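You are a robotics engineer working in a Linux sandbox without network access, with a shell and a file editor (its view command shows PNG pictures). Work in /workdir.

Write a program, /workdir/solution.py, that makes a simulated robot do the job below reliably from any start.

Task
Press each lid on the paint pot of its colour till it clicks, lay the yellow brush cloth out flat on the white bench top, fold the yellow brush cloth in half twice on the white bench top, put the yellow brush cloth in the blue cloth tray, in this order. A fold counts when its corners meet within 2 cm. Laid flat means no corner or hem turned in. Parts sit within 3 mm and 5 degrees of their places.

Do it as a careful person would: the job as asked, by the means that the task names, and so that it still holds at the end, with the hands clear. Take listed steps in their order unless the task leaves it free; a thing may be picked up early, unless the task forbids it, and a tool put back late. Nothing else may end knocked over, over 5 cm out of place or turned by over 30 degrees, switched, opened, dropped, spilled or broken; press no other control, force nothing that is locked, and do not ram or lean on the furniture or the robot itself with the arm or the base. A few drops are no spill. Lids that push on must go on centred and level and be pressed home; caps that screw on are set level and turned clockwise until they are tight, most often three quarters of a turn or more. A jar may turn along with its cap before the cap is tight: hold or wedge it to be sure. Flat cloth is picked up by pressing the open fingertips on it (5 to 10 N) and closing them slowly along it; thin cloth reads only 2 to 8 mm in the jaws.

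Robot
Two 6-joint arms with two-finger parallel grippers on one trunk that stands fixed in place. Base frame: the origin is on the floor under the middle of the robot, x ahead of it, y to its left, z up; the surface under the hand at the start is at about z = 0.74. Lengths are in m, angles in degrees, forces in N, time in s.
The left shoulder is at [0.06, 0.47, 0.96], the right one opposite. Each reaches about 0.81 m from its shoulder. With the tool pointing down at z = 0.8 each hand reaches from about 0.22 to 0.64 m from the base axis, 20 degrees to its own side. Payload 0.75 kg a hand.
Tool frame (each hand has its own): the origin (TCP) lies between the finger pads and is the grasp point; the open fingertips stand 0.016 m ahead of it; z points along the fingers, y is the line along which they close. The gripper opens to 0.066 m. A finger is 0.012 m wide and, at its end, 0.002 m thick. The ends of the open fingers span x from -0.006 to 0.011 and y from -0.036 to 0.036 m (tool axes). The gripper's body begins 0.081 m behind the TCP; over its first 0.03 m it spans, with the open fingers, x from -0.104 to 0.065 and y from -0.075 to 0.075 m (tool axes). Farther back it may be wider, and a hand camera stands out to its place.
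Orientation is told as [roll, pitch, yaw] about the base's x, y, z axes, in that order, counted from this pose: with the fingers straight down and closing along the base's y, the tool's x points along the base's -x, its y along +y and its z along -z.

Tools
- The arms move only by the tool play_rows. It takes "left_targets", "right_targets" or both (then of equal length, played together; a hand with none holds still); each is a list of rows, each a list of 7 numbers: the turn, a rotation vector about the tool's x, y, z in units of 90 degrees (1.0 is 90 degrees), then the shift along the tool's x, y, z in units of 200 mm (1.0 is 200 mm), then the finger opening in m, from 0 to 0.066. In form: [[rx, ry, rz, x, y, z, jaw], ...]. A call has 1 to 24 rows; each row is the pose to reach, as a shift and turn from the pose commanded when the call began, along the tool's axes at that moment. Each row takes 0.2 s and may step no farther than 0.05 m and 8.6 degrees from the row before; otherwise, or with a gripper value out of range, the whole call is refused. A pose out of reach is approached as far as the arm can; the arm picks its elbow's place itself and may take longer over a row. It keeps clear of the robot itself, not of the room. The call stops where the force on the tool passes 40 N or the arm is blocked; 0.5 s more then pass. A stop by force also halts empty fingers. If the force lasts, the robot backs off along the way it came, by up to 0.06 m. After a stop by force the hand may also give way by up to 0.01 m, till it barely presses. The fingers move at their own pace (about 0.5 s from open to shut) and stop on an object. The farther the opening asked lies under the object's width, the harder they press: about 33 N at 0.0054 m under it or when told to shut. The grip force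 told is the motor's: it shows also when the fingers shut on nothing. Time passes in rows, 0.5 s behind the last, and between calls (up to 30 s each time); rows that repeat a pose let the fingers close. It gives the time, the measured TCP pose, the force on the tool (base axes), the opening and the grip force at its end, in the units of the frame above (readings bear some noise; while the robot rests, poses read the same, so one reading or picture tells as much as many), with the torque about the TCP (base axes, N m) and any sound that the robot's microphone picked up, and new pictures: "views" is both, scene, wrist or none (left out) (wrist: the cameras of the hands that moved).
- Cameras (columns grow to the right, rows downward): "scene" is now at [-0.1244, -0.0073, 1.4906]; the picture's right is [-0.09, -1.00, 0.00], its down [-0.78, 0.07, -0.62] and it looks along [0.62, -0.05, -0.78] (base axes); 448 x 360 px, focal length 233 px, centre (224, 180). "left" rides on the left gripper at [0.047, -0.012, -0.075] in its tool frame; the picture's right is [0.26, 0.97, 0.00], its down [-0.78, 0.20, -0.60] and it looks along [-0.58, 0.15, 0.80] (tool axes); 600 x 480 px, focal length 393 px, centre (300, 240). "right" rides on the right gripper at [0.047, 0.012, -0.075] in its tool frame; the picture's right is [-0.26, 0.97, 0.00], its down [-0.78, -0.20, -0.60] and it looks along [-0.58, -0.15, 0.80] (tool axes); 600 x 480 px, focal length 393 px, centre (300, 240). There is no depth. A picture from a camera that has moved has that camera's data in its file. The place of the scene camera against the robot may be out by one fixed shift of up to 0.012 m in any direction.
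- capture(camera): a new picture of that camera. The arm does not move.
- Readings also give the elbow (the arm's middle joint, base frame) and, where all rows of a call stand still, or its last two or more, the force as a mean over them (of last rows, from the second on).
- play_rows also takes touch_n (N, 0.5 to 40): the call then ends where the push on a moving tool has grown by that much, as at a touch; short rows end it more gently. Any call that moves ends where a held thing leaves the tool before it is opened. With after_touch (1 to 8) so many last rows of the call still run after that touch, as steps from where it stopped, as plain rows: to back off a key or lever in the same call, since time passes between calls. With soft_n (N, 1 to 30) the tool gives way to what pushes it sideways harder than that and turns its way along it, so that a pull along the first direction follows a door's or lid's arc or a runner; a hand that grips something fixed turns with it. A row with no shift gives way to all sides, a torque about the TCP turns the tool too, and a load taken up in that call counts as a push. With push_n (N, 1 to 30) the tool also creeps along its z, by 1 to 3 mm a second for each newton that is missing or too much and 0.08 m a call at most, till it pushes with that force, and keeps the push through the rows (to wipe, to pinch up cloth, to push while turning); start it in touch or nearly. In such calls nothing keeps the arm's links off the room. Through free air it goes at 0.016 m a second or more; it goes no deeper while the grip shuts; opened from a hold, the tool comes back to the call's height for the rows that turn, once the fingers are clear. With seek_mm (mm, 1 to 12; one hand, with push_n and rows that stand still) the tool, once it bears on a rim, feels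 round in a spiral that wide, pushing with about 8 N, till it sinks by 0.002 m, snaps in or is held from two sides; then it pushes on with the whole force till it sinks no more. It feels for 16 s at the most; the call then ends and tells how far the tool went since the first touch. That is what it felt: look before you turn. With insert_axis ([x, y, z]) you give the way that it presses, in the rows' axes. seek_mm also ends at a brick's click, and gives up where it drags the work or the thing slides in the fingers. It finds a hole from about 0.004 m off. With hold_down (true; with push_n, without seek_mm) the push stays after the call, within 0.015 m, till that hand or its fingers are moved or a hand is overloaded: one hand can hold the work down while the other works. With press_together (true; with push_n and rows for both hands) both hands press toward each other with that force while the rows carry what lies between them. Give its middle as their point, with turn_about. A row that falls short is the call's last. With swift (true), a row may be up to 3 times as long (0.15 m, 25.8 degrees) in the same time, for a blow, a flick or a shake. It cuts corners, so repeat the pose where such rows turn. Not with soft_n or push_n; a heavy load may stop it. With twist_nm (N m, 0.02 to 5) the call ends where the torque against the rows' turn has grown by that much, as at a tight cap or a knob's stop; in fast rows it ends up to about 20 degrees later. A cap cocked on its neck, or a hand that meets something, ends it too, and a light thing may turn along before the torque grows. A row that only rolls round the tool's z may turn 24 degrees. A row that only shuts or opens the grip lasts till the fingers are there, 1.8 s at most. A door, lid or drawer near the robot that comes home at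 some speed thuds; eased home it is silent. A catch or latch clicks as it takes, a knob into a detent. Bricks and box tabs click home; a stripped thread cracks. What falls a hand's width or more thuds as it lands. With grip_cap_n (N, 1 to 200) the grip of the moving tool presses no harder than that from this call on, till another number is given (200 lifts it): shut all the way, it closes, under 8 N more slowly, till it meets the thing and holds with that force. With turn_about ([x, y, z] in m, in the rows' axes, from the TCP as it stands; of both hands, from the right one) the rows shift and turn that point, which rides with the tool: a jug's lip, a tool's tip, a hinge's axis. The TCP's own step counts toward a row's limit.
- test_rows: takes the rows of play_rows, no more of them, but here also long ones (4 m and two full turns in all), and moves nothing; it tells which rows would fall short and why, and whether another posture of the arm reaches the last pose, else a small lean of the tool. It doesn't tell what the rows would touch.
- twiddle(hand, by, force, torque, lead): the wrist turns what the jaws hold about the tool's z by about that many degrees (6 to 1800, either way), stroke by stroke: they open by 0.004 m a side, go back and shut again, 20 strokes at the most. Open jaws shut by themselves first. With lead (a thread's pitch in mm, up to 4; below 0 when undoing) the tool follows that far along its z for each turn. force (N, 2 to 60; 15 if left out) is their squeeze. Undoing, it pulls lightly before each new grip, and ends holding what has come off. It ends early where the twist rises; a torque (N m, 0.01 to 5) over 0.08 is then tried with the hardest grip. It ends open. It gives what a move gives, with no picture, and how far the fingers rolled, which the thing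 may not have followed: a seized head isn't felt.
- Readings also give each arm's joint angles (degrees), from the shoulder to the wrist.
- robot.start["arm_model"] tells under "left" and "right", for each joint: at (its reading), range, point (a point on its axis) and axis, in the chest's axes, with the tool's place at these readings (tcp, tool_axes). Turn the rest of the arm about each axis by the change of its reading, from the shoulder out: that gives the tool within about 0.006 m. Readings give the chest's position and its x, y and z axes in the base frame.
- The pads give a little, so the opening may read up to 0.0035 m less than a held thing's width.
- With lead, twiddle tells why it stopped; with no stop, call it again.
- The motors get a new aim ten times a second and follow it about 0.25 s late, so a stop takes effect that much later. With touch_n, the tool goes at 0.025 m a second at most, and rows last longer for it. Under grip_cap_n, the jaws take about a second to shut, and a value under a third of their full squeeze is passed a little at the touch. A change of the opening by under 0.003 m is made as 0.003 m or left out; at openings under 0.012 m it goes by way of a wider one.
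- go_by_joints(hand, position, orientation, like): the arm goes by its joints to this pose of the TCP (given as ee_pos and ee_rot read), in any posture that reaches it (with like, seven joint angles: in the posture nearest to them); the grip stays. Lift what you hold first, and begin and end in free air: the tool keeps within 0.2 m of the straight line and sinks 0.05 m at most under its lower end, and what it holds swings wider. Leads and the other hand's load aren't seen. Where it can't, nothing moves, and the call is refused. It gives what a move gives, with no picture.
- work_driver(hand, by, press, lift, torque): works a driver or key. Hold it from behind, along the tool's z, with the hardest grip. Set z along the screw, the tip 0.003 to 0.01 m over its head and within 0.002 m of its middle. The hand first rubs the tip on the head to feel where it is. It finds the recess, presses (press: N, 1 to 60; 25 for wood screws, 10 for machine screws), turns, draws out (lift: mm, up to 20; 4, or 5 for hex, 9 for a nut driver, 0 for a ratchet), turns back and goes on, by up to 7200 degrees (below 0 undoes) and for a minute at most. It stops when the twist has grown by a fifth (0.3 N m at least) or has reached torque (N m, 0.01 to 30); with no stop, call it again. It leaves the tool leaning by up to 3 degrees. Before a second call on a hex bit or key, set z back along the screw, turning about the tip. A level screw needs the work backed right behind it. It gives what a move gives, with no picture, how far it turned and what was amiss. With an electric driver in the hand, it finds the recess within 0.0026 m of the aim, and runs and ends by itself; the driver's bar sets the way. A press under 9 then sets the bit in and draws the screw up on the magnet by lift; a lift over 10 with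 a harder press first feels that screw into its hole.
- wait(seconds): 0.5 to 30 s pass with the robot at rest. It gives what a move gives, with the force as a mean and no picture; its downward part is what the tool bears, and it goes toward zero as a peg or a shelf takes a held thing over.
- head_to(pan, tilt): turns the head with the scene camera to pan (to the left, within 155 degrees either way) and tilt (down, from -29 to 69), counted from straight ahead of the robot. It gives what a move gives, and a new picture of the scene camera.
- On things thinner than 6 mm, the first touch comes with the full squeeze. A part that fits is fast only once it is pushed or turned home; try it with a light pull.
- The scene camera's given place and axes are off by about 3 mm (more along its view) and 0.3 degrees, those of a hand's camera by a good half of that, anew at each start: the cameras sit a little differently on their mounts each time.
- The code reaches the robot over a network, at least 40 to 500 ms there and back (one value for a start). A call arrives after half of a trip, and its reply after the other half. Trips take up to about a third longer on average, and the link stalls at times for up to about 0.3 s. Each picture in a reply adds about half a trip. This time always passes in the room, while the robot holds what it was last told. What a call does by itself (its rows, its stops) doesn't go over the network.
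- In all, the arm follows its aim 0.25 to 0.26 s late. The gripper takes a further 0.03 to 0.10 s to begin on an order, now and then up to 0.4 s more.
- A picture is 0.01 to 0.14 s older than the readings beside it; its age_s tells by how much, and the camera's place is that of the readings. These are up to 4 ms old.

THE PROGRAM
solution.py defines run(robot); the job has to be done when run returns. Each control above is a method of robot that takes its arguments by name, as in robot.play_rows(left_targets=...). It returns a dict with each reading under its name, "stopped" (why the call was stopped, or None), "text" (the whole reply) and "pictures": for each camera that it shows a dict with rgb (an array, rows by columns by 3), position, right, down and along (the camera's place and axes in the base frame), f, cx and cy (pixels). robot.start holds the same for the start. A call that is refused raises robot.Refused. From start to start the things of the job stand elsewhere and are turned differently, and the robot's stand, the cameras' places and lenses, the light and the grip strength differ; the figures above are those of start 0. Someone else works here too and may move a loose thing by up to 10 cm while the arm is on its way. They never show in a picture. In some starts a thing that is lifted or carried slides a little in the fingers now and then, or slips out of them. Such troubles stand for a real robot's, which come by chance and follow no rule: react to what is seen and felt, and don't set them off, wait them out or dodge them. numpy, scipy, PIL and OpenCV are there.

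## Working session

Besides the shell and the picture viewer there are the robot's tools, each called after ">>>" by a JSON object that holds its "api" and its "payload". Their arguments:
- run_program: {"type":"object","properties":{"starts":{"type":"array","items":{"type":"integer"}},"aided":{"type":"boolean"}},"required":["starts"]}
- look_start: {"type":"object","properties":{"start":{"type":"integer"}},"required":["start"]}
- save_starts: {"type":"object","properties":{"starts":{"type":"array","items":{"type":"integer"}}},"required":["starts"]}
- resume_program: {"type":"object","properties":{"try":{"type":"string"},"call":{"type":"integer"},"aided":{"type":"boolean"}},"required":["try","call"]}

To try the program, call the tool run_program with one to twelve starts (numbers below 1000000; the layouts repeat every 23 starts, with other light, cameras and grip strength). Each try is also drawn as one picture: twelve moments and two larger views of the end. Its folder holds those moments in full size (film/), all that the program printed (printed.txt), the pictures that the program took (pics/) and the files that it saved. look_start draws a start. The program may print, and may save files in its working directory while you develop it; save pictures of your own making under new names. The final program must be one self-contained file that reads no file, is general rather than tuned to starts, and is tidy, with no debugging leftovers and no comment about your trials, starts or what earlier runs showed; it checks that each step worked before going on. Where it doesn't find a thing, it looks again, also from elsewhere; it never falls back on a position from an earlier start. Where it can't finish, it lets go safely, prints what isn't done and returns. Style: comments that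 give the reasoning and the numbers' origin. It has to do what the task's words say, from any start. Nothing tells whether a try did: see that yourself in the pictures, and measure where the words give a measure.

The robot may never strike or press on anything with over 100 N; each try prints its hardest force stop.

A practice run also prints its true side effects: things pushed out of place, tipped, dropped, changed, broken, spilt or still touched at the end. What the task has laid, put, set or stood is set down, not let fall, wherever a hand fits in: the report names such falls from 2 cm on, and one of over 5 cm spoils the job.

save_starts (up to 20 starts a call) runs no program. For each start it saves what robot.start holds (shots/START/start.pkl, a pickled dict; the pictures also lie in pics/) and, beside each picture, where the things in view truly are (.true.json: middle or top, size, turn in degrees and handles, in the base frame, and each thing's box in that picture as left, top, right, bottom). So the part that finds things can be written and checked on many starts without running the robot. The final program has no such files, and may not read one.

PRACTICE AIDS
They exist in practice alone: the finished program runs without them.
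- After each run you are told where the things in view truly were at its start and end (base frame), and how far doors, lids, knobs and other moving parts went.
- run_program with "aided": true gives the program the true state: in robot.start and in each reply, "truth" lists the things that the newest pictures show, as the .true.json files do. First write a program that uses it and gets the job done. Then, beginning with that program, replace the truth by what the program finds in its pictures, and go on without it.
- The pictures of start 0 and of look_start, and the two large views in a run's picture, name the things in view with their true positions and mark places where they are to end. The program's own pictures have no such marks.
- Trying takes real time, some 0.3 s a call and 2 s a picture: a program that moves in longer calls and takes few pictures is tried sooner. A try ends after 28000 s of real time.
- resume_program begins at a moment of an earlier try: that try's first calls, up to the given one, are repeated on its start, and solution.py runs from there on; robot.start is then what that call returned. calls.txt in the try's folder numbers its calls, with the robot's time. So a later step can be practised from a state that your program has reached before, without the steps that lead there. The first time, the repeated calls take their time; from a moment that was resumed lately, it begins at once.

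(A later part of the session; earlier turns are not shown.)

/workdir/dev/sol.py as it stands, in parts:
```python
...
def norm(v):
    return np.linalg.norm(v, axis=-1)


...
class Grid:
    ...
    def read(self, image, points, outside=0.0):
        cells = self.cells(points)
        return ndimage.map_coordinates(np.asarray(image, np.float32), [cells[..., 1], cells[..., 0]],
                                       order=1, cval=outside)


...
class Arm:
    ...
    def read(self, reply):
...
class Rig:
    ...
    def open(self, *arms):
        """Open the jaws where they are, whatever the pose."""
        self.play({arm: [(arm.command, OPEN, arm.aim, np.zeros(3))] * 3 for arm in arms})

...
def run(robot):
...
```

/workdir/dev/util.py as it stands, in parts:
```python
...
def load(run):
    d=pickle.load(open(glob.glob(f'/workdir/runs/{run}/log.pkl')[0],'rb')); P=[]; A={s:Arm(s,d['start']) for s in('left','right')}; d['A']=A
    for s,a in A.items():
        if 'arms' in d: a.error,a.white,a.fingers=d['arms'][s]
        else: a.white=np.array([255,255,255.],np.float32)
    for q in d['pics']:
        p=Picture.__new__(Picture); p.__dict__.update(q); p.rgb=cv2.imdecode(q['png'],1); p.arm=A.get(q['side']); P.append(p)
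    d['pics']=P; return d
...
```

View /workdir/dev/a.png

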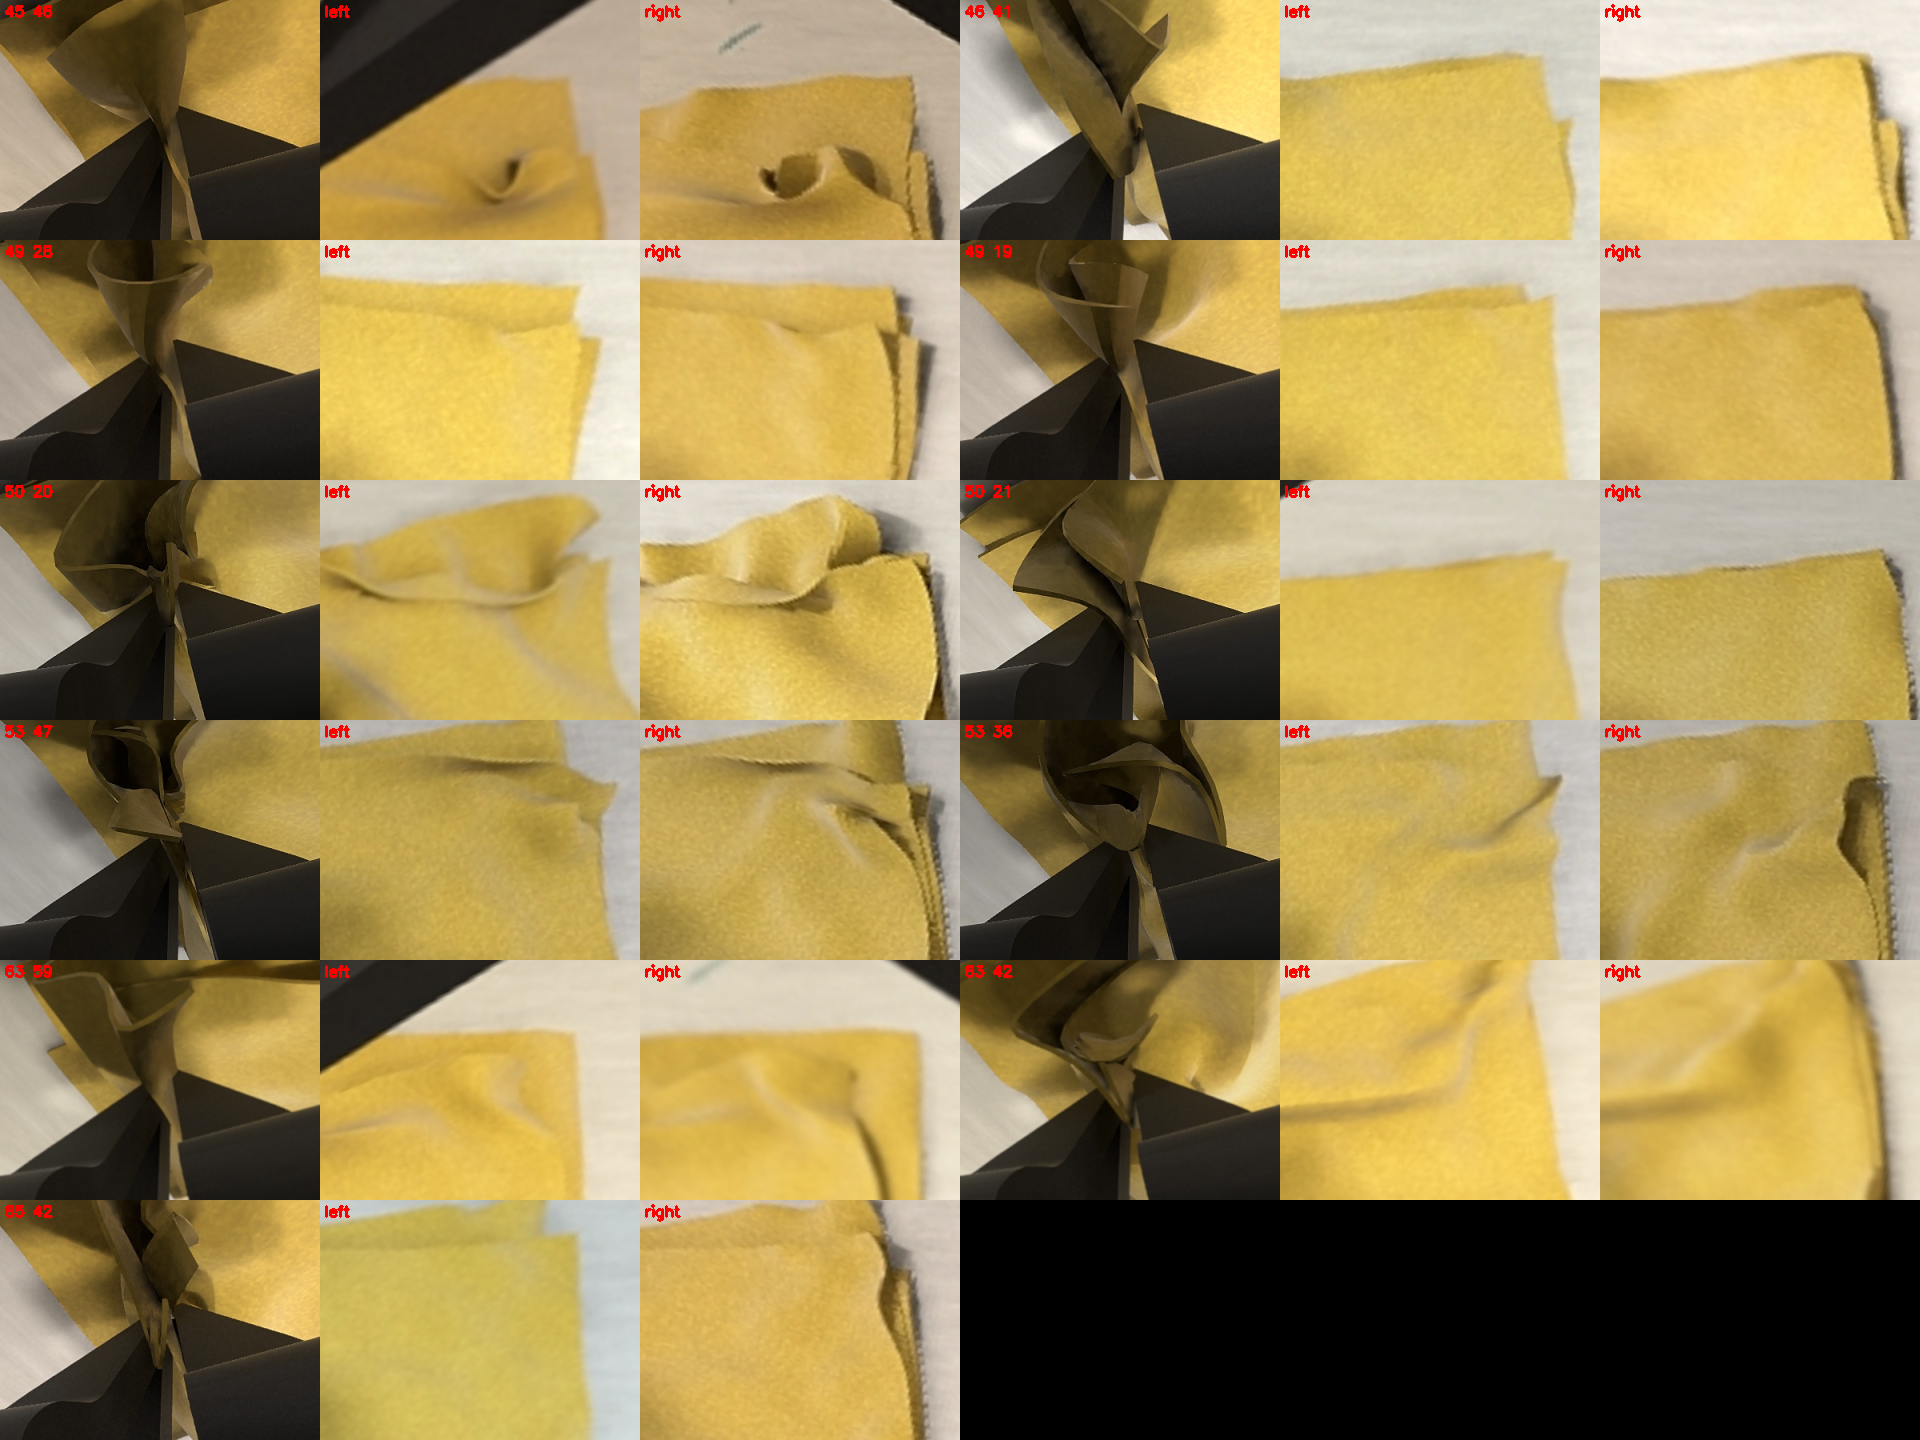

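```bash
cd /workdir/dev && cat > y8.py <<'E'
from util import *
rows=[];Fz=[]
for f in sorted(glob.glob('/workdir/runs/0[45]*_start*/log.txt')):
    L=open(f).read().split('\n'); run=f.split('/')[-2]; d=None
    if run<'047': continue
    for i,l in enumerate(L):
        if 'F2 fold_second' not in l: continue
        try:
            j=max(k for k in range(i) if 'PINCH take_edge' in L[k]); n=int(re.match(r'\[(\d+)',L[j])[1]); w=eval(L[j].split('take_edge ')[1])
            prev=[x for x in L[:j] if 'F1 turn_half' in x][-1]
        except (ValueError,IndexError): continue
        R=list(map(int,re.search(r' R \[(.*?)\]',prev)[1].split())); Lf=list(map(int,re.search(r' L \[(.*?)\]',prev)[1].split()))
        rows.append((run[:3],R[1],R[0],w[1],int(re.search(r'max (\d+)',l)[1]),Lf[1]))
        if run>='058':
            d=d or pickle.load(open(f'/workdir/runs/{run}/log.pkl','rb')); C=d['calls'][n-4:n]
            Fz.append((run[9:],w,rows[-1][4],[(round(c[2]['left_force'][2]),round(c[2]['right_force'][2]),round(norm(np.array(c[2]['right_force'])))) for c in C[1:3] if 'left_force' in c[2]]))
for g in('047','053'):
    print(g,' '.join('%d:%.1f>%d'%(r[1],r[3],r[4]) for r in sorted(rows,key=lambda r:r[1]) if r[0]==g))
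print('L side',sorted(r[5] for r in rows if r[0]>='058'))
for z in sorted(Fz,key=lambda z:z[1][1]): print(*z)
E
python3 y8.py
```

```text
047 1:6.4>13 9:4.2>13 9:2.9>8 11:6.6>13 11:4.4>16 14:2.0>24 15:3.0>15
053 0:3.4>44 0:6.6>16 2:6.2>9 3:4.4>25 4:6.5>10 4:6.8>10 5:6.1>11 5:6.9>9 6:4.8>40 7:6.1>9 8:6.2>6 8:3.0>9 9:6.2>10 10:9.5>157 10:4.1>10 11:6.2>11 11:11.0>16 11:6.6>12 11:7.4>14 12:3.0>22 21:3.1>15
L side [-16, -14, -6, -4, -3, -3, -2, -2, -1, -1, -1, 0, 0, 0, 1, 1, 2, 2, 2, 3, 3, 4, 5, 5, 6, 6, 7]
53 [6.5, 2.3] 36 [(10, 12, 13), (20, 18, 19)]
63 [6.3, 2.4] 42 [(14, 13, 16), (24, 22, 22)]
35 [5.6, 2.6] 5 [(13, 15, 16), (26, 24, 25)]
53 [9.6, 2.6] 47 [(13, 16, 17), (1, 4, 4)]
46 [4.9, 2.7] 13 [(11, 13, 14), (19, 20, 21)]
63 [2.7, 2.7] 59 [(13, 14, 16), (19, 23, 24)]
65 [3.4, 2.7] 42 [(12, 12, 16), (24, 20, 21)]
50 [11.5, 2.9] 20 [(14, 11, 14), (23, 25, 26)]
50 [7.7, 2.9] 21 [(13, 13, 14), (21, 27, 27)]
49 [3, 3] 28 [(13, 16, 17), (18, 26, 27)]
45 [3.9, 3.1] 46 [(12, 12, 15), (20, 22, 23)]
49 [3.7, 3.2] 19 [(13, 14, 16), (24, 27, 27)]
25 [4.6, 4.2] 9 [(14, 17, 18), (22, 27, 28)]
54 [4.7, 4.3] 15 [(12, 17, 18), (24, 27, 28)]
56 [4.6, 4.7] 8 [(14, 15, 16), (24, 22, 22)]
34 [3.2, 5.4] 16 [(14, 14, 15), (22, 25, 25)]
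46 [4.7, 6.1] 41 [(15, 15, 17), (4, 3, 3)]
53 [3.1, 6.2] 16 [(10, 10, 11), (19, 20, 20)]
65 [12.3, 6.4] 10 [(12, 12, 16), (24, 26, 26)]
64 [4.3, 6.6] 10 [(12, 19, 19), (21, 24, 25)]
28 [5.2, 7] 11 [(13, 11, 14), (24, 24, 25)]
65 [5, 7.3] 7 [(13, 16, 17), (23, 23, 24)]
24 [4.3, 7.4] 9 [(16, 18, 18), (24, 25, 25)]
38 [5.3, 7.5] 11 [(14, 16, 17), (25, 23, 24)]
46 [9.7, 8.1] 9 [(13, 20, 20), (24, 25, 26)]
66 [12.2, 8.9] 7 [(12, 14, 16), (22, 25, 26)]
49 [9.5, 11.2] 11 [(12, 15, 16), (22, 25, 26)]
```

```bash
cd /workdir; cat src/90_run.py; cat src/85_check.py; cat src/80_fold.py; cat build.sh
```

```text
# ---------------------------------------------------------------- the job

CLOSED, FLAT, FOLDED, STOWED = STEPS = ("lids pressed on the pots", "cloth laid flat",
                                        "cloth folded twice with its corners together", "cloth put in the tray")
PATIENCE, TIME_LIMIT = 3300, 4200   # s; one go at the cloth takes about 450
TROUBLES = (Setback, ValueError, IndexError)   # the last two where a picture shows nothing to measure


def fold_and_stow(rig, room, outline, done):
    """From the flat cloth on. When time runs short, a poor fold is put away all the same, but not counted as done."""
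    def insist(fine):
        if not fine and rig.reply["t"] < PATIENCE:
            raise Setback("the corners of a fold don't meet")
        return fine

    tray = room.tray
    outline = fold_first(rig, outline, room.lane)
    insist(is_folded(outline, HALVED, 80))
    outline = fold_second(rig, turn_half_fold(rig, outline, room), room.lane)
    insist(is_folded(outline, QUARTERED, 400) and corners_meet(rig, outline, heading(-50), BENCH_Z))
    put_in_tray(rig, turn_to_tray(rig, outline, room), tray)
    outline = tray.find_cloth(rig)
    if tray.inside(outline.points).min() < -0.004:
        raise Setback("the cloth hangs over the tray's rim")
    done.add(STOWED)
    # In the tray it is measured less exactly, from one side and past the rim.
    if insist(is_folded(outline, QUARTERED, 400, 0.007) and corners_meet(rig, outline, -tray.entry()[1], TRAY_FLOOR)):
        done.add(FOLDED)


def do_cloth(rig, room, done):
    """Whatever goes wrong with the cloth, the remedy is to spread it out afresh."""
    for attempt in itertools.count():
        layered = FLAT in done
        done &= {CLOSED}
        try:
            room.clear(rig)
            outline = spread(rig, room, attempt, layered)
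            done.add(FLAT)
            return fold_and_stow(rig, room, outline, done)
        except TROUBLES as trouble:
            if rig.reply["t"] > TIME_LIMIT or attempt == 20:
                raise
            print(f"Spreading the cloth afresh: {trouble}.")
            put_down(rig, room.lane)


def run(robot):
    rig, room, done = Rig(robot), None, set()
    try:
        calibrate(rig)
        lids, pots, pictures = uncover_pots(rig)
        close_pots(rig, lids, pots)
        done.add(CLOSED)
        room = Room(pots, board_edge(rig, pictures))
        do_cloth(rig, room, done)
    except TROUBLES as trouble:
        print(f"Giving up: {trouble}.")
    put_down(rig, room.lane if room else 0.0)
    missing = [step for step in STEPS if step not in done]
    if room:
        try:
            room.restore(rig)
        except TROUBLES:
            missing.append("strip and tray slid back to their places")
        put_down(rig, room.lane)
    print(f"Not done: {'; '.join(missing)}." if missing else "All done.")


# ---------------------------------------------------------------- checking the folds

HALVED, QUARTERED = np.array([LONG / 2 - 0.002, SHORT + 0.002]), np.array([SHORT / 2 + 0.002, LONG / 2])
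MEET = 0.02      # how near the task wants the corners
FINE = 0.0004    # m per cell in close views


def is_folded(outline, size, seams, slack=0.0):
    """A top layer that is 2 cm too long or short makes the packet 1 cm longer, and one that is turned back shows."""
    excess = np.sort(outline.size) - size
    return excess.max() < 0.0065 + slack and excess.min() > -0.01 - slack and outline.seams() <= seams


def close_up(picture, corner, sides):
    """The 6 cm before a corner, seen square on: the shading, where it is cloth, and where no finger hides it."""
    reach = np.arange(-0.06, 0.02, FINE)
    pixels = picture.pixels(corner + reach[:, None, None] * sides[0] + reach[:, None] * sides[1]).astype(np.float32)
    red, green, blue = cv2.remap(picture.tinted(), pixels, None, cv2.INTER_LINEAR).transpose(2, 0, 1)
    free = shrink(cv2.remap(1 - picture.hidden(), pixels, None, cv2.INTER_LINEAR) > 0.99, 3)
    yellow = blur((np.minimum(red, green) - blue) / (np.maximum(red, green) + 0.03), 1.2)
    cloth = ndimage.binary_fill_holes(grow(largest(shrink(yellow > np.percentile(yellow, 75) / 2, 1)), 1))
    return np.log(red + green + 0.05), cloth, free


def tip_spread(_, cloth, free):
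    """Corners that don't meet stick out of the outline one by one. Returns how far apart those tips are."""
    circle = disc(7).astype(np.float32)
    share = np.where(cloth, cv2.filter2D((cloth | ~free).astype(np.float32), -1, circle / circle.sum()), 1)
    tips = np.argwhere((share == ndimage.minimum_filter(share, 9)) & (share < 0.41) & shrink(free, 7))
    return norm(tips[:, None] - tips).max(initial=0) * FINE


def hem_inset(light, cloth, free):
    """A layer that falls short ends inside the outline, where a thin dark line under its hem gives it away.
    Returns how far from the last columns of cloth such a line, 14 mm long or more, comes to the corner."""
    valley, inner = ndimage.gaussian_filter(light, (3, 1.4), (0, 2)), shrink(cloth & free, 5)
    if not inner.any():
        return 0.0
    lines = ndimage.label((valley > max(5 * np.median(abs(valley[inner])), 0.002)) & inner, np.ones((3, 3)))[0]
    edge = np.percentile([np.flatnonzero(row).max() for row in cloth[cloth.any(1)][-75:]], 80)
    insets = [edge - np.flatnonzero(lines[rows.stop - 2] == label).mean()
              for label, (rows, columns) in enumerate(ndimage.find_objects(lines), 1)
              if rows.stop > 75 and rows.stop - rows.start > max(35, (columns.stop - columns.start) / 0.6)]
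    return max(insets, default=0.0) * FINE


def corners_meet(rig, outline, way, level):
    """Look closely at the packet's corner that points this way: from above, and from 27 degrees outside,
    under the hems. The inset of a hem reads up to 3 mm too large, as the layers lie at different heights."""
    end, side = outline.foremost(way)
    corner = at_height(outline.meetings[end, side], level + 2 * LAYER)
    sides = end * outline.ahead, side * outline.across
    yaw, poses = bearing(-sum(sides)), []
    for lean in (-20, 5):   # the camera sees past the fingers what lies 22 degrees ahead of them
        axes, slant = tool_axes(yaw, lean, yaw), np.radians(lean + 22)
        camera = corner - 0.015 * sum(sides) + 0.17 * (np.cos(slant) * UP - np.sin(slant) * heading(yaw))
        poses.append((camera - axes @ [0.047, -0.008, -0.075 - TIP], axes))
    park(rig, rig.left)
    views = [close_up(picture, corner, sides) for picture in look_from(rig, rig.right, poses)]
    if not views:
        raise Setback("the corners can't be seen")
    inset = np.hypot(hem_inset(*views[-1]), hem_inset(*(image.T for image in views[-1])))
    return max(tip_spread(*views[0]), inset - 0.003) < MEET - 0.0005


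# ---------------------------------------------------------------- folding, and into the tray

FOLD_EDGE = 0.28        # x of the first fold
INSET = 0.02            # from a corner to the fingers; a longer end flops over
MEETING_INSET = 0.035   # the same where all four corners meet, which should stay free of the fingers' crease
SWEEP_JAW = 0.036       # opening that frees a doubled edge
PACKET_SPAN = np.hypot(LONG, SHORT) / 2   # the diagonal of the folded cloth
# For so many layers: how far inside the edge the inner fingertip lands, so that the cloth between the fingers
# doubles up cleanly; the force that pins them all; and the step up to that fingertip from the one on the bench.
PINS = {1: (0.042, 12.0, 0.0), 2: (0.045, 20.0, 0.0012), 4: (0.05, 16.0, 0.004)}


def take_edge(rig, edges, layers, lean=0):
    """At each of {arm: (point of an edge, way into the cloth)} one fingertip pins the cloth, and the other
    shoves the edge up against the first, from 12 mm outside it. That takes all layers, and a known length."""
    length, force, step = PINS[layers]
    for pin in length + np.array([0, -0.005, 0.004]):
        opening = pin + 0.012
        holds = {arm: grip_along(arm, point + (pin - opening / 2) * inward, inward, leans=range(lean, 45, 5))
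                 for arm, (point, inward) in edges.items()}
        pinch(rig, holds, force, opening, {arm: inward for arm, (_, inward) in edges.items()}, step)
        # Jaws that stay wide on a single layer have jammed on cloth that lies across them, and would lose it.
        if all(holding(arm, 0.001) and arm.width < (0.007 if layers == 1 else 0.017) for arm in edges):
            return pin
        rig.move({arm: [Way(place + step * UP, axes, opening)] for arm, (place, axes) in holds.items()}, speed=0.06)
    raise Setback("an edge escapes the fingers")


def between(arm, first, second, share):
    """The axes this share of the way from those of one pose to those of another."""
    numbers = (1 - share) * arm.as_numbers(*first, 0, 0) + share * arm.as_numbers(*second, 0, 0)
    return turn(numbers[3:6]) @ turn(numbers[6] * UP) @ FINGERS_DOWN


def lay_edge(rig, places, path):
    """Carry the held edge to {arm: (point, axes)}, by a path of (share of the way, height)."""
    ways = {}
    for arm, (point, axes) in places.items():
        start, end = arm.aimed, (on_bench(point, axes), axes)
        ways[arm] = [Way(at_height(start[0] + share * (end[0] - start[0]), end[0][2] + height),
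                         between(arm, start, end, share)) for share, height in path]
    rig.move(ways, speed=0.08)
    rig.settle(*places, within=0.002)
    still_held(*places)


def rear_finger(arm, point, axes, way, height):
    """The waypoint that has the rear one of the opened fingertips `height` over `point`, slanted like a chisel."""
    axes = arm.leaned_to_reach(point + (SWEEP_JAW / 2 + 0.01) * way, turn(np.radians(12) * np.cross(way, UP)) @ axes)
    if axes is None:
        raise Setback("the cloth is out of reach")
    forward = axes[:, 1] * np.sign(axes[:, 1] @ way)
    return Way(on_bench(point, axes) + SWEEP_JAW / 2 * forward + (height - 0.001) * UP, axes, SWEEP_JAW)


def roll_out(rig, places, way, layers):
    """Let go of a carried edge. It is curled back on itself, so the finger behind it stays low and rolls it out."""
    height = layers * LAYER + 0.003

    def sweep(*distances, **options):
        rig.move({arm: [rear_finger(arm, point + distance * way, axes, way, height) for distance in distances]
                  for arm, (point, axes) in places.items()}, speed=0.04, **options)
    sweep(0.0)
    rig.settle(*places)
    sweep(0.03, 0.05)
    rig.move({arm: [Way(arm.aimed[0] + 0.04 * UP)] for arm in places}, speed=0.08)


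def iron(rig, places, way, layers):
    """The cloth keeps a crease, and a corner that was pinched stands up. So at each of {arm: (corner, axes)}
    the shut fingertips stroke along the side hem onto the corner, and press it flat."""
    ways = {}
    for arm, (corner, axes) in places.items():
        path = [Way(on_bench(corner - back * way, axes) + (layers * LAYER + height) * UP, axes, 0.004)
                for back, height in ((0.042, 0.04), (0.042, 0.008), (0.025, 0.003), (0.011, 0.001), (0.011, -0.002))]
        ways[arm] = path + [Way(push=-5 * UP), Way(push=0 * UP), Way(path[-1].position + 0.05 * UP)]
    rig.move({arm: path[:1] for arm, path in ways.items()}, speed=0.1)
    rig.settle(*places)
    rig.move({arm: path[1:] for arm, path in ways.items()}, speed=0.04)


def far_corners(rig, lane):
    """With the near hem lifted, each hand sees the far corner of the other side past its shut fingers."""
    rig.wait()
    corners = {}
    for arm in rig.arms:
        guess = np.array([FOLD_EDGE + LONG / 2, lane + arm.sign * SHORT / 2, BENCH_Z])
        window = (abs(PLAN.everywhere() - guess) < 0.075).all(-1)
        points = spots(largest(cloth_plan([rig.look(rig.other(arm))], lead=0.2)[0] & window))
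        if len(points) < 100:
            raise Setback("a corner isn't where it was")
        corners[arm] = tip_of(points, unit(AHEAD + arm.sign * LEFT))[0] + 0.003 * (AHEAD + arm.sign * LEFT)
    return corners


def take_hem(rig, outline, layers, insets):
    """Take the near edge by both ends. Returns the length that is doubled up, and the hands' stance."""
    along = unit(outline.corner(-1, 1) - outline.corner(-1, -1))
    points = {arm: outline.corner(-1, arm.sign) - arm.sign * inset * along for arm, inset in zip(rig.arms, insets)}
    apart = norm(points[rig.left] - points[rig.right])
    lean = int(np.interp(apart, [0.12, 0.17, 0.2], [30, 20, 15]))   # keeps the hands' bodies 1 cm apart
    pin = take_edge(rig, {arm: (point, np.cross(along, UP)) for arm, point in points.items()}, layers, lean)
    return pin, apart, lean


def facing_along(stance, way):
    return turned(stance, turn(np.radians(bearing(way)) * UP))


def lay_hem(rig, middle, way, stance, path, layers, pin, insets):
    """Carry the held edge over, so that the fingers are on either side of `middle`, let go of it,
    and iron the corners that lie {arm: inset} beside the fingers."""
    places = {arm: (middle + offset, axes) for arm, (offset, axes) in facing_along(stance, way).items()}
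    lay_edge(rig, places, path)
    roll_out(rig, places, way, layers)
    iron(rig, {arm: (places[arm][0] + pin * way + arm.sign * (inset - 0.004) * np.cross(UP, way), places[arm][1])
               for arm, inset in insets.items()}, way, layers)


def fold_first(rig, outline, lane):
    """Fold the near end onto the far one. Returns the new outline."""
    pin, apart, lean = take_hem(rig, outline, 1, (INSET, INSET))
    # Lifting the hem this high draws the far one in to where the packet is to end.
    lead(rig, *(([FOLD_EDGE + ahead, lane, BENCH_Z + height], abreast(rig, apart, inward))
                for ahead, height, inward in ((0.005, 0.07, 15), (-0.005, 0.145, 20), (-0.007, 0.24, 28))), speed=0.08)
    corners = far_corners(rig, lane)
    far, way = (corners[rig.left] + corners[rig.right]) / 2, np.cross(unit(corners[rig.left] - corners[rig.right]), UP)
    # The hem goes over low, so that the fold forms behind its place and is rolled forward. One that
    # forms ahead of it stays there and leaves the top too long.
    lead(rig, (far - (LONG / 2 + 0.01) * way + 0.15 * UP, facing_along(abreast(rig, apart, 20), way)), speed=0.08)
    path = [(0.17, 0.12), (0.47, 0.098), (0.75, 0.058), (0.91, 0.025), (1, 0.007)]
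    middle = far - (pin - 0.01) * way + 0.003 * np.cross(UP, way)
    lay_hem(rig, middle, way, abreast(rig, apart, lean), path, 2, pin, dict.fromkeys(rig.arms, INSET))
    return look_at_cloth(rig, lane)


def twirl(rig, stations):
    """Slide and turn the packet under the open fingertips of the right hand, through stations of (middle, angle)."""
    arm = rig.right
    park(rig, rig.left)
    for yaw in (0, -20, 90, -90):
        path = [next(grips(arm, middle, [yaw + angle]), None) for middle, angle in stations]
        if all(path):
            return drag(rig, {arm: path}, 6.0, OPEN)
    raise Setback("the cloth is out of reach")


def turn_half_fold(rig, outline, room):
    """Turn the packet to the right, which brings a short edge to the hands. It ends as far left as there is
    room and 3 degrees short of a quarter turn, for the left hand's reach. Returns the new outline."""
    stations = []
    for share, angle in zip(np.linspace(0, 1, 7), np.linspace(outline.yaw, -87, 7)):
        reach = abs(np.array([heading(angle), heading(angle + 90)]).T) @ outline.size / 2
        left = min(room.left - 0.012 + 0.008 * share, 0.095)
        goal = np.array([NEAR_EDGE - 0.005 + reach[0], left - reach[1], BENCH_Z])
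        stations.append((outline.middle + min(3 * share, 1) * (goal - outline.middle), angle))
    twirl(rig, stations)
    return look_at_cloth(rig, room.lane)


def fold_second(rig, outline, lane):
    """Fold the near edge onto the far one once more, minding the right end, where the four corners meet."""
    pin, apart, lean = take_hem(rig, outline, 2, (0.022, MEETING_INSET))
    along = unit(outline.corner(1, 1) - outline.corner(1, -1))
    way = np.cross(along, UP)
    middle = outline.corner(1, -1) + (MEETING_INSET + apart / 2 + 0.003) * along - (pin + 0.005) * way
    path = [(0.1, 0.045), (0.3, 0.085), (0.52, 0.1), (0.75, 0.08), (0.93, 0.045), (1, 0.012)]
    lay_hem(rig, middle, way, abreast(rig, apart, lean), path, 4, pin, {rig.right: MEETING_INSET})
    return look_at_cloth(rig, lane)


def turn_to_tray(rig, outline, room):
    """Turn the packet to lie like the tray, with its closed corner 3 cm before the tray's. Returns the new outline."""
    room.clear(rig)
    entry, way = room.tray.entry()
    goal = entry - (PACKET_SPAN / 2 + 0.03) * way
    angles = np.linspace(outline.yaw, room.tray.yaw + 90, 7)
    twirl(rig, [(outline.middle, outline.yaw), *((goal, angle) for angle in angles)])
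    return look_at_cloth(rig, goal[1])


def put_in_tray(rig, outline, tray):
    """Tow the packet in along its diagonal, by the corner where its folds meet. All four layers hang together there,
    and its edges cross the rim squarely. Held by a side, it buckles, catches on the rim or leaves a layer behind."""
    arm, (entry, way) = rig.right, tray.entry()
    park(rig, rig.left)
    inward = unit(outline.middle - outline.meetings[outline.foremost(way)])
    corner = outline.middle + ((outline.points - outline.middle) @ inward).min() * inward
    pin = take_edge(rig, {arm: (corner, inward)}, 4)
    axes = turn(np.radians(19) * np.cross(UP, way)) @ arm.aimed[1]   # the fingers trail, by 30 degrees in all
    end = tray.middle + (PACKET_SPAN / 2 - pin + 0.012) * way   # the tail lags by a centimetre
    # Carried high, only the tail rubs over the rim.
    path = [(arm.aimed[0] + 0.02 * way, 0.03), (entry, 0.045), (entry + 0.08 * way, 0.065), (entry + 0.15 * way, 0.065),
            (end - 0.065 * way, 0.04), (end - 0.025 * way, 0.012), (end, -0.008)]
    rig.move({arm: [Way(at_height(point, TRAY_RIM + height), axes) for point, height in path]}, speed=0.12)
    still_held(arm)
    # The rear finger stays where it is as the jaws open.
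    opened = arm.aimed[0] + 0.008 * way
    rig.move({arm: [Way(opened, jaw=0.03), Way(opened + 0.06 * UP)]}, speed=0.04)
#!/bin/bash
# build.sh final | build.sh dev/xN.py [more files]
cd /workdir
if [ "$1" = final ]; then cat src/*.py > solution.py; else cat src/*.py dev/proxy.py dev/state.py "$@" > solution.py; fi
cat src/*.py > dev/sol.py; python3 -m py_compile solution.py; (cd dev; python3 undef.py ../solution.py); date
```

```bash
cd /workdir; cp -r src dev/src_ctx20; cat src/55_hold.py; grep -n "def lay_flaps" -A60 src/70_flat.py src/60_unfold.py | head -120; grep -n "def hold_open" -A50 src/*.py | head -80
```

```text
# ---------------------------------------------------------------- handling cloth

OVER_ALL = 0.83   # fingertips at this height clear the pots and the heaped cloth


def facing(arm, point, lean=0.0, aside=0.0):
    """Tool axes with fingers and camera turned outward, toward `point`."""
    way = arm.outward(point) + aside
    return tool_axes(way, lean, way)


def side_on(arm, inward, roll=0.0):
    """Closing along x, so that the jaws lie in the plane of a cloth that hangs between the hands,
    with the fingers leaning toward the other hand."""
    return tool_axes(roll - 90 * arm.sign, inward, -90 * arm.sign)


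def on_bench(point, axes):
    """Fingertip position at which the lowest edge of the leaning fingertips touches `point`."""
    edge = np.interp(-axes[2, 0], [-0.1, 0.1], [-0.006, 0.011])
    return at_height(point, BENCH_Z + 0.001) - edge * axes[:, 0]


def grips(arm, point, yaws, leans=(0, 5, 10, -10, 15, -15, 20, -20, 25, 30, 35, 40, 45)):
    """The poses for pinching at `point`, the most upright first. The hand leans only about
    its closing line, so that both fingertips touch."""
    for lean, yaw in itertools.product(leans, yaws):
        axes = tool_axes(yaw, lean, yaw)
        if arm.can(on_bench(point, axes), axes):
            yield on_bench(point, axes), axes


def first(poses):
    for pose in poses:
        return pose
    raise Setback("the cloth is out of reach")


def grip_along(arm, point, closing, **options):
    """The pose that closes along this direction at `point`, with the camera looking outward."""
    outward = arm.outward(point)
    yaw = outward + wrap(bearing(closing) + 90 - outward, 180)
    return first(pose for off in (0, 6, -6, 12, -12, 20, -20) for pose in grips(arm, point, [yaw + off], **options))


def holding(arm, least=0.00015):
    """Shut on nothing the jaws read 0, on a mere edge some tenths of a mm, on a layer 1 to 2 mm."""
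    return arm.jaw == 0 and arm.width > least


def still_held(*arms):
    if not all(map(holding, arms)):
        raise Setback("the cloth isn't in the fingers")


def hover(rig, holds, jaw):
    """Bring the fingertips just over the poses {arm: (position, axes)}."""
    rig.move({arm: [Way(at_height(arm.aimed[0], max(arm.aimed[0][2], OVER_ALL))),
                    Way(at_height(position, OVER_ALL), axes, jaw), Way(position + 0.02 * UP)]
              for arm, (position, axes) in holds.items()})
    rig.settle(*holds, within=0.0015)


def pinch(rig, holds, force=7.0, opening=OPEN, toward=None, step=0.0):
    """Press the open fingertips on the cloth and shut them slowly, pressing 2 N harder as the cloth
    gathers. It is too stiff to buckle over less than about 5 cm, so the jaws open wide. With `toward`
    ({arm: direction}) the hands follow their jaws, so that the finger on that side stands still, and
    they tilt so that it stays `step` higher than the other, till the two are 2 cm apart."""
    def pose(arm, shut):
        position, axes = holds[arm]
        way = unit(at_height(axes[:, 1], 0)) * np.sign(axes[:, 1] @ toward[arm]) if toward else np.zeros(3)
        tilt = step / max(opening * (1 - shut), 0.02)
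        return position + shut * opening / 2 * way + step / 2 * UP, turn(tilt * np.cross(way, UP)) @ axes

    force, count = min(force, rig.firmest), int(round(opening / 0.006))
    hover(rig, {arm: pose(arm, 0) for arm in holds}, opening)
    try:
        rig.move({arm: [Way(*pose(arm, 0)), Way(push=-force * UP)] for arm in holds}, speed=0.04)
        # The arm follows its aim one row later than the jaws do.
        rig.move({arm: [Way(*pose(arm, min(1, (k + 1) / count)), opening * (1 - k / count),
                            -(force + 2 * k / count) * UP) for k in range(count + 1)] for arm in holds})
    except Setback:   # the joints' friction has added up to the robot's force limit
        rig.firmest = max(rig.firmest - 4, 12)
    rig.move({arm: [Way(jaw=0.0, push=0 * UP), Way(pose(arm, 1)[0] + 0.015 * UP)] for arm in holds}, speed=0.05)


def stroke(arm, room, choices):
    """Poses along the first of these strokes (from, to) that a hand can make. It leans only where
    it must, for a leaning hand's camera comes as low as the pots."""
    for start, end in choices:
        paths = [[next(grips(arm, point, [yaw]), None) for point in np.linspace(start, end, 4)]
                 for yaw in arm.outward((start + end) / 2) + np.array([0, 30, -30, 60, -60])]
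        paths = [path for path in paths if all(path)]
        if paths and (room is None or room.is_clear(np.linspace(start, end, 12), 0.03)):
            return min(paths, key=lambda path: max(axes[2, 2] for _, axes in path))
    raise Setback("the cloth is out of reach")


def drag(rig, strokes, force=5.0, jaw=0.004):
    """Slide the cloth, with all its layers, under fingertips, which grip it better than the bench does."""
    hover(rig, {arm: path[0] for arm, path in strokes.items()}, jaw)
    rig.move({arm: [Way(path[0][0]), Way(push=-force * UP), *(Way(*pose) for pose in path[1:]),
                    Way(push=0 * UP), Way(path[-1][0] + 0.02 * UP)] for arm, path in strokes.items()}, speed=0.06)


def abreast(rig, apart, inward=15.0, roll=0.0):
    """A stance: for each hand its place from the middle between them, and its axes.
    The left hand may be rolled about its fingers."""
    return {arm: (arm.sign * apart / 2 * LEFT, side_on(arm, inward, roll * (arm is rig.left))) for arm in rig.arms}


def turned(stance, rotation):
    return {arm: (rotation @ offset, rotation @ axes) for arm, (offset, axes) in stance.items()}


def lead(rig, *stations, **options):
    """Lead the hands through stations of (middle, stance)."""
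    rig.move({arm: [Way(np.array(middle) + stance[arm][0], stance[arm][1]) for middle, stance in stations]
              for arm in stations[0][1]}, **options)


def lay(rig, stance, start, end, length, level=BENCH_Z):
    """Lower a cloth that hangs by `length`, so that it lands at `start` and trails behind the hands.
    Their path bulges (a superellipse of power 1.4), which draws the part that has landed taut."""
    start, end = at_height(start, level), at_height(end, level)
    path = [(start + (end - start) * max(1 - share ** 1.4, 0) ** (1 / 1.4) + share * length * UP, stance)
            for share in (1 + 0.03 / length, 1, 0.95, 0.85, 0.7, 0.5, 0.3, 0.16)]
    lead(rig, path[0])
    rig.wait(1)
    still_held(*stance)
    lead(rig, *path[1:], speed=0.12)


def lift_off(rig, *arms, jaw=0.03):
    """Open, and draw the fingers back along their own length."""
    rig.move({arm: [Way(jaw=jaw), Way(arm.aimed[0] - 0.05 * arm.aimed[1][:, 2])] for arm in arms}, speed=0.1)
    rig.move({arm: [Way(at_height(arm.aimed[0], max(arm.aimed[0][2], 0.88)), jaw=OPEN)] for arm in arms})


def put_down(rig, lane):
    """Lay whatever the hands hold in the lane, and take them away."""
    holders = [arm for arm in rig.arms if holding(arm)]
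    with suppress(Setback):
        if len(holders) == 2:
            stance = abreast(rig, 0.2, 20)
            lead(rig, ([0.4, lane, 1.05], stance), ([0.48, lane, 0.8], stance))
        elif holders:
            arm = holders[0]
            park(rig, rig.other(arm))
            # Its tail lands first and stays clear of the heap, to be picked up by again.
            rig.rise(arm, 1.0)
            rig.swing(arm, [0.33, lane, 1.23], facing(arm, [0.33, lane]))
            rig.go(arm, [0.52, lane + 0.02 * arm.sign, 0.79], facing(arm, [0.52, lane], 10))
    with suppress(Setback):
        rig.open(*rig.arms)
    for arm in rig.arms * 2:   # one may be in the other's way at first
        with suppress(Setback):
            park(rig, arm)


def look_at_cloth(rig, lane):
    """Each hand's fingers hide a part that the other sees; the scene camera fills in the rest."""
    rig.move({arm: [Way(at_height(arm.aimed[0], max(arm.aimed[0][2], 0.9)), jaw=OPEN)] for arm in rig.arms})
    for arm in sorted(rig.arms, key=lambda arm: -arm.sign * (arm.aimed[0][1] - lane)):
        rig.swing(arm, [0.38, lane + arm.sign * 0.3, 1.04], side_on(arm, -10))
    rig.wait()
    pictures = [rig.look(arm) for arm in rig.arms]
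    return Outline(joint_plan(pictures, rig.look()), pictures)
src/60_unfold.py:188:def lay_flaps(rig, length, lane):
src/60_unfold.py-189-    """The other two corners hang from the stretched diagonal as flaps. Trail them onto the bench.
src/60_unfold.py-190-    Returns the tip of the left one, which shares a short side with the left hand, and the way into it;
src/60_unfold.py-191-    or None if it stays wrapped round the diagonal."""
src/60_unfold.py-192-    taut = abreast(rig, length)
src/60_unfold.py-193-    for _ in range(3):
src/60_unfold.py-194-        shake(rig, [0.4, lane, 1.06], length + 0.005, 0.2)
src/60_unfold.py-195-        lead(rig, ([0.28, lane, 1.01], taut), ([0.52, lane, 0.84], taut))
src/60_unfold.py-196-        still_held(*rig.arms)
src/60_unfold.py-197-        points = spots(largest(cloth_plan([rig.look()])[0]))
src/60_unfold.py-198-        # By the cloth's proportions it lies 0.085 m left of the middle and trails by 0.1 m or more.
src/60_unfold.py-199-        flap = points[(abs(points[:, 1] - lane - 0.085) < 0.055) & (points[:, 0] < 0.5)]
src/60_unfold.py-200-        if len(flap) > 500 and flap[:, 0].min() < 0.425:
src/60_unfold.py-201-            return tip_of(flap, -AHEAD)
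src/60_unfold.py-202-    return None
src/60_unfold.py-203-
src/60_unfold.py-204-
src/60_unfold.py-205-def hold_short_side(rig, tip, inward):
src/60_unfold.py-206-    """From the diagonal to the two ends of a short side, by way of the flap with this tip."""
src/60_unfold.py-207-    arm = rig.right
src/60_unfold.py-208-    # The corner that is let go of goes away from the flap, so as not to fall on it.
src/60_unfold.py-209-    rig.shift(arm, 0.06 * AHEAD + 0.06 * LEFT - 0.02 * UP)
src/60_unfold.py-210-    lift_off(rig, arm, jaw=OPEN)
src/60_unfold.py-211-    rig.go(rig.left, axes=side_on(rig.left, 35))
src/60_unfold.py-212-    for _ in range(3):
src/60_unfold.py-213-        position, axes = first(corner_grips(arm, tip, inward))
src/60_unfold.py-214-        rig.travel(arm, position - 0.15 * axes[:, 2] + 0.05 * axes[:, 0], axes, OVER_ALL, OPEN)
src/60_unfold.py-215-        points = spots(cloth_plan([rig.look(arm)])[0])
src/60_unfold.py-216-        points = points[norm(points - tip) < 0.08]
src/60_unfold.py-217-        if len(points) < 100:
src/60_unfold.py-218-            raise Setback("a corner isn't where it was")
src/60_unfold.py-219-        tip, inward = tip_of(points, -inward)
src/60_unfold.py-220-        pinch(rig, {arm: first(corner_grips(arm, tip, inward))})
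src/60_unfold.py-221-        if holding(arm, 0.0006):
src/60_unfold.py-222-            break
src/60_unfold.py-223-    still_held(*rig.arms)
src/70_flat.py:53:def hold_open(rig, holder, lane):
src/70_flat.py-54-    """From any hold to the whole sheet hanging by a short side; where that fails, the search begins
src/70_flat.py-55-    anew from the right hand's corner. Returns the hands' distance and the left one's roll."""
src/70_flat.py-56-    for _ in range(4):
src/70_flat.py-57-        flap = lay_flaps(rig, hold_diagonal(rig, holder, lane), lane)
src/70_flat.py-58-        if flap:
src/70_flat.py-59-            hold_short_side(rig, *flap)
src/70_flat.py-60-            hold = hold_up(rig, lane)
src/70_flat.py-61-            if hold:
src/70_flat.py-62-                return hold
src/70_flat.py-63-        lead(rig, ([HANG[0], lane, 1.32], abreast(rig, 0.2, 25)), speed=0.2)
src/70_flat.py-64-        holder = rig.right
src/70_flat.py-65-        leave_to(rig, holder)
src/70_flat.py-66-    raise Setback("the cloth doesn't hang open")
src/70_flat.py-67-
src/70_flat.py-68-
src/70_flat.py-69-def lay_out(rig, lane, apart, roll):
src/70_flat.py-70-    """Lay the hanging cloth from far to near, and let go of it at the bench's edge."""
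src/70_flat.py-71-    stance = abreast(rig, apart, 15, max(roll, 0))   # rolled the other way, the hand would meet the trunk
src/70_flat.py-72-    lay(rig, stance, [0.675, lane], [0.27, lane], LONG - 0.05)
src/70_flat.py-73-    lead(rig, ([0.232, lane, BENCH_Z + 0.02], turned(stance, turn(np.radians(28) * LEFT))), speed=0.08)
src/70_flat.py-74-    lift_off(rig, *rig.arms, jaw=OPEN)
src/70_flat.py-75-
src/70_flat.py-76-
src/70_flat.py-77-def take_near_end(rig, outline):
src/70_flat.py-78-    """Pinch the hem at both near corners, the outer finger just on the cloth."""
src/70_flat.py-79-    along = unit(outline.corner(-1, 1) - outline.corner(-1, -1))
src/70_flat.py-80-    inward = np.cross(along, UP)
src/70_flat.py-81-    points = {arm: outline.corner(-1, arm.sign) + (OPEN / 2 + 0.003) * inward - arm.sign * 0.014 * along
src/70_flat.py-82-              for arm in rig.arms}
src/70_flat.py-83-    deeper = max(0.0, ROBOT_FRONT + 0.078 - min(point[0] for point in points.values()))
src/70_flat.py-84-    pinch(rig, {arm: grip_along(arm, points[arm] + deeper * inward, inward) for arm in rig.arms})
src/70_flat.py-85-    still_held(*rig.arms)
src/70_flat.py-86-
src/70_flat.py-87-
src/70_flat.py-88-def across_at(outline, x):
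src/70_flat.py-89-    """For each side, points of the cloth at this x, from its edge to its middle."""
src/70_flat.py-90-    ys = outline.points[(abs(outline.points[:, 0] - x) < PLAN.step) & (outline.depth > 0.02), 1]
src/70_flat.py-91-    if not len(ys):
src/70_flat.py-92-        raise Setback("the cloth doesn't reach the bench's edge")
src/70_flat.py-93-    return {1: np.linspace([x, ys.max(), 0], [x, ys.mean() + 0.06, 0], 4),
src/70_flat.py-94-            -1: np.linspace([x, ys.min(), 0], [x, ys.mean() - 0.06, 0], 4)}
src/70_flat.py-95-
src/70_flat.py-96-
src/70_flat.py-97-def hang_over_edge(rig, outline, room):
src/70_flat.py-98-    """Slide the near end over the bench's edge, where it hangs out straight. Two thirds of the
src/70_flat.py-99-    cloth's length stay on top and hold it there. Returns how far it was moved."""
src/70_flat.py-100-    far = min(outline.corner(1, side)[0] for side in (1, -1))
src/70_flat.py-101-    total = max(far - (BENCH_EDGE + 2 / 3 * LONG), 0.0)
src/70_flat.py-102-    count, moved = int(np.ceil(total / 0.1)), 0.0
src/70_flat.py-103-    for _ in range(count):   # a longer piece would ruck up ahead of the fingers
```

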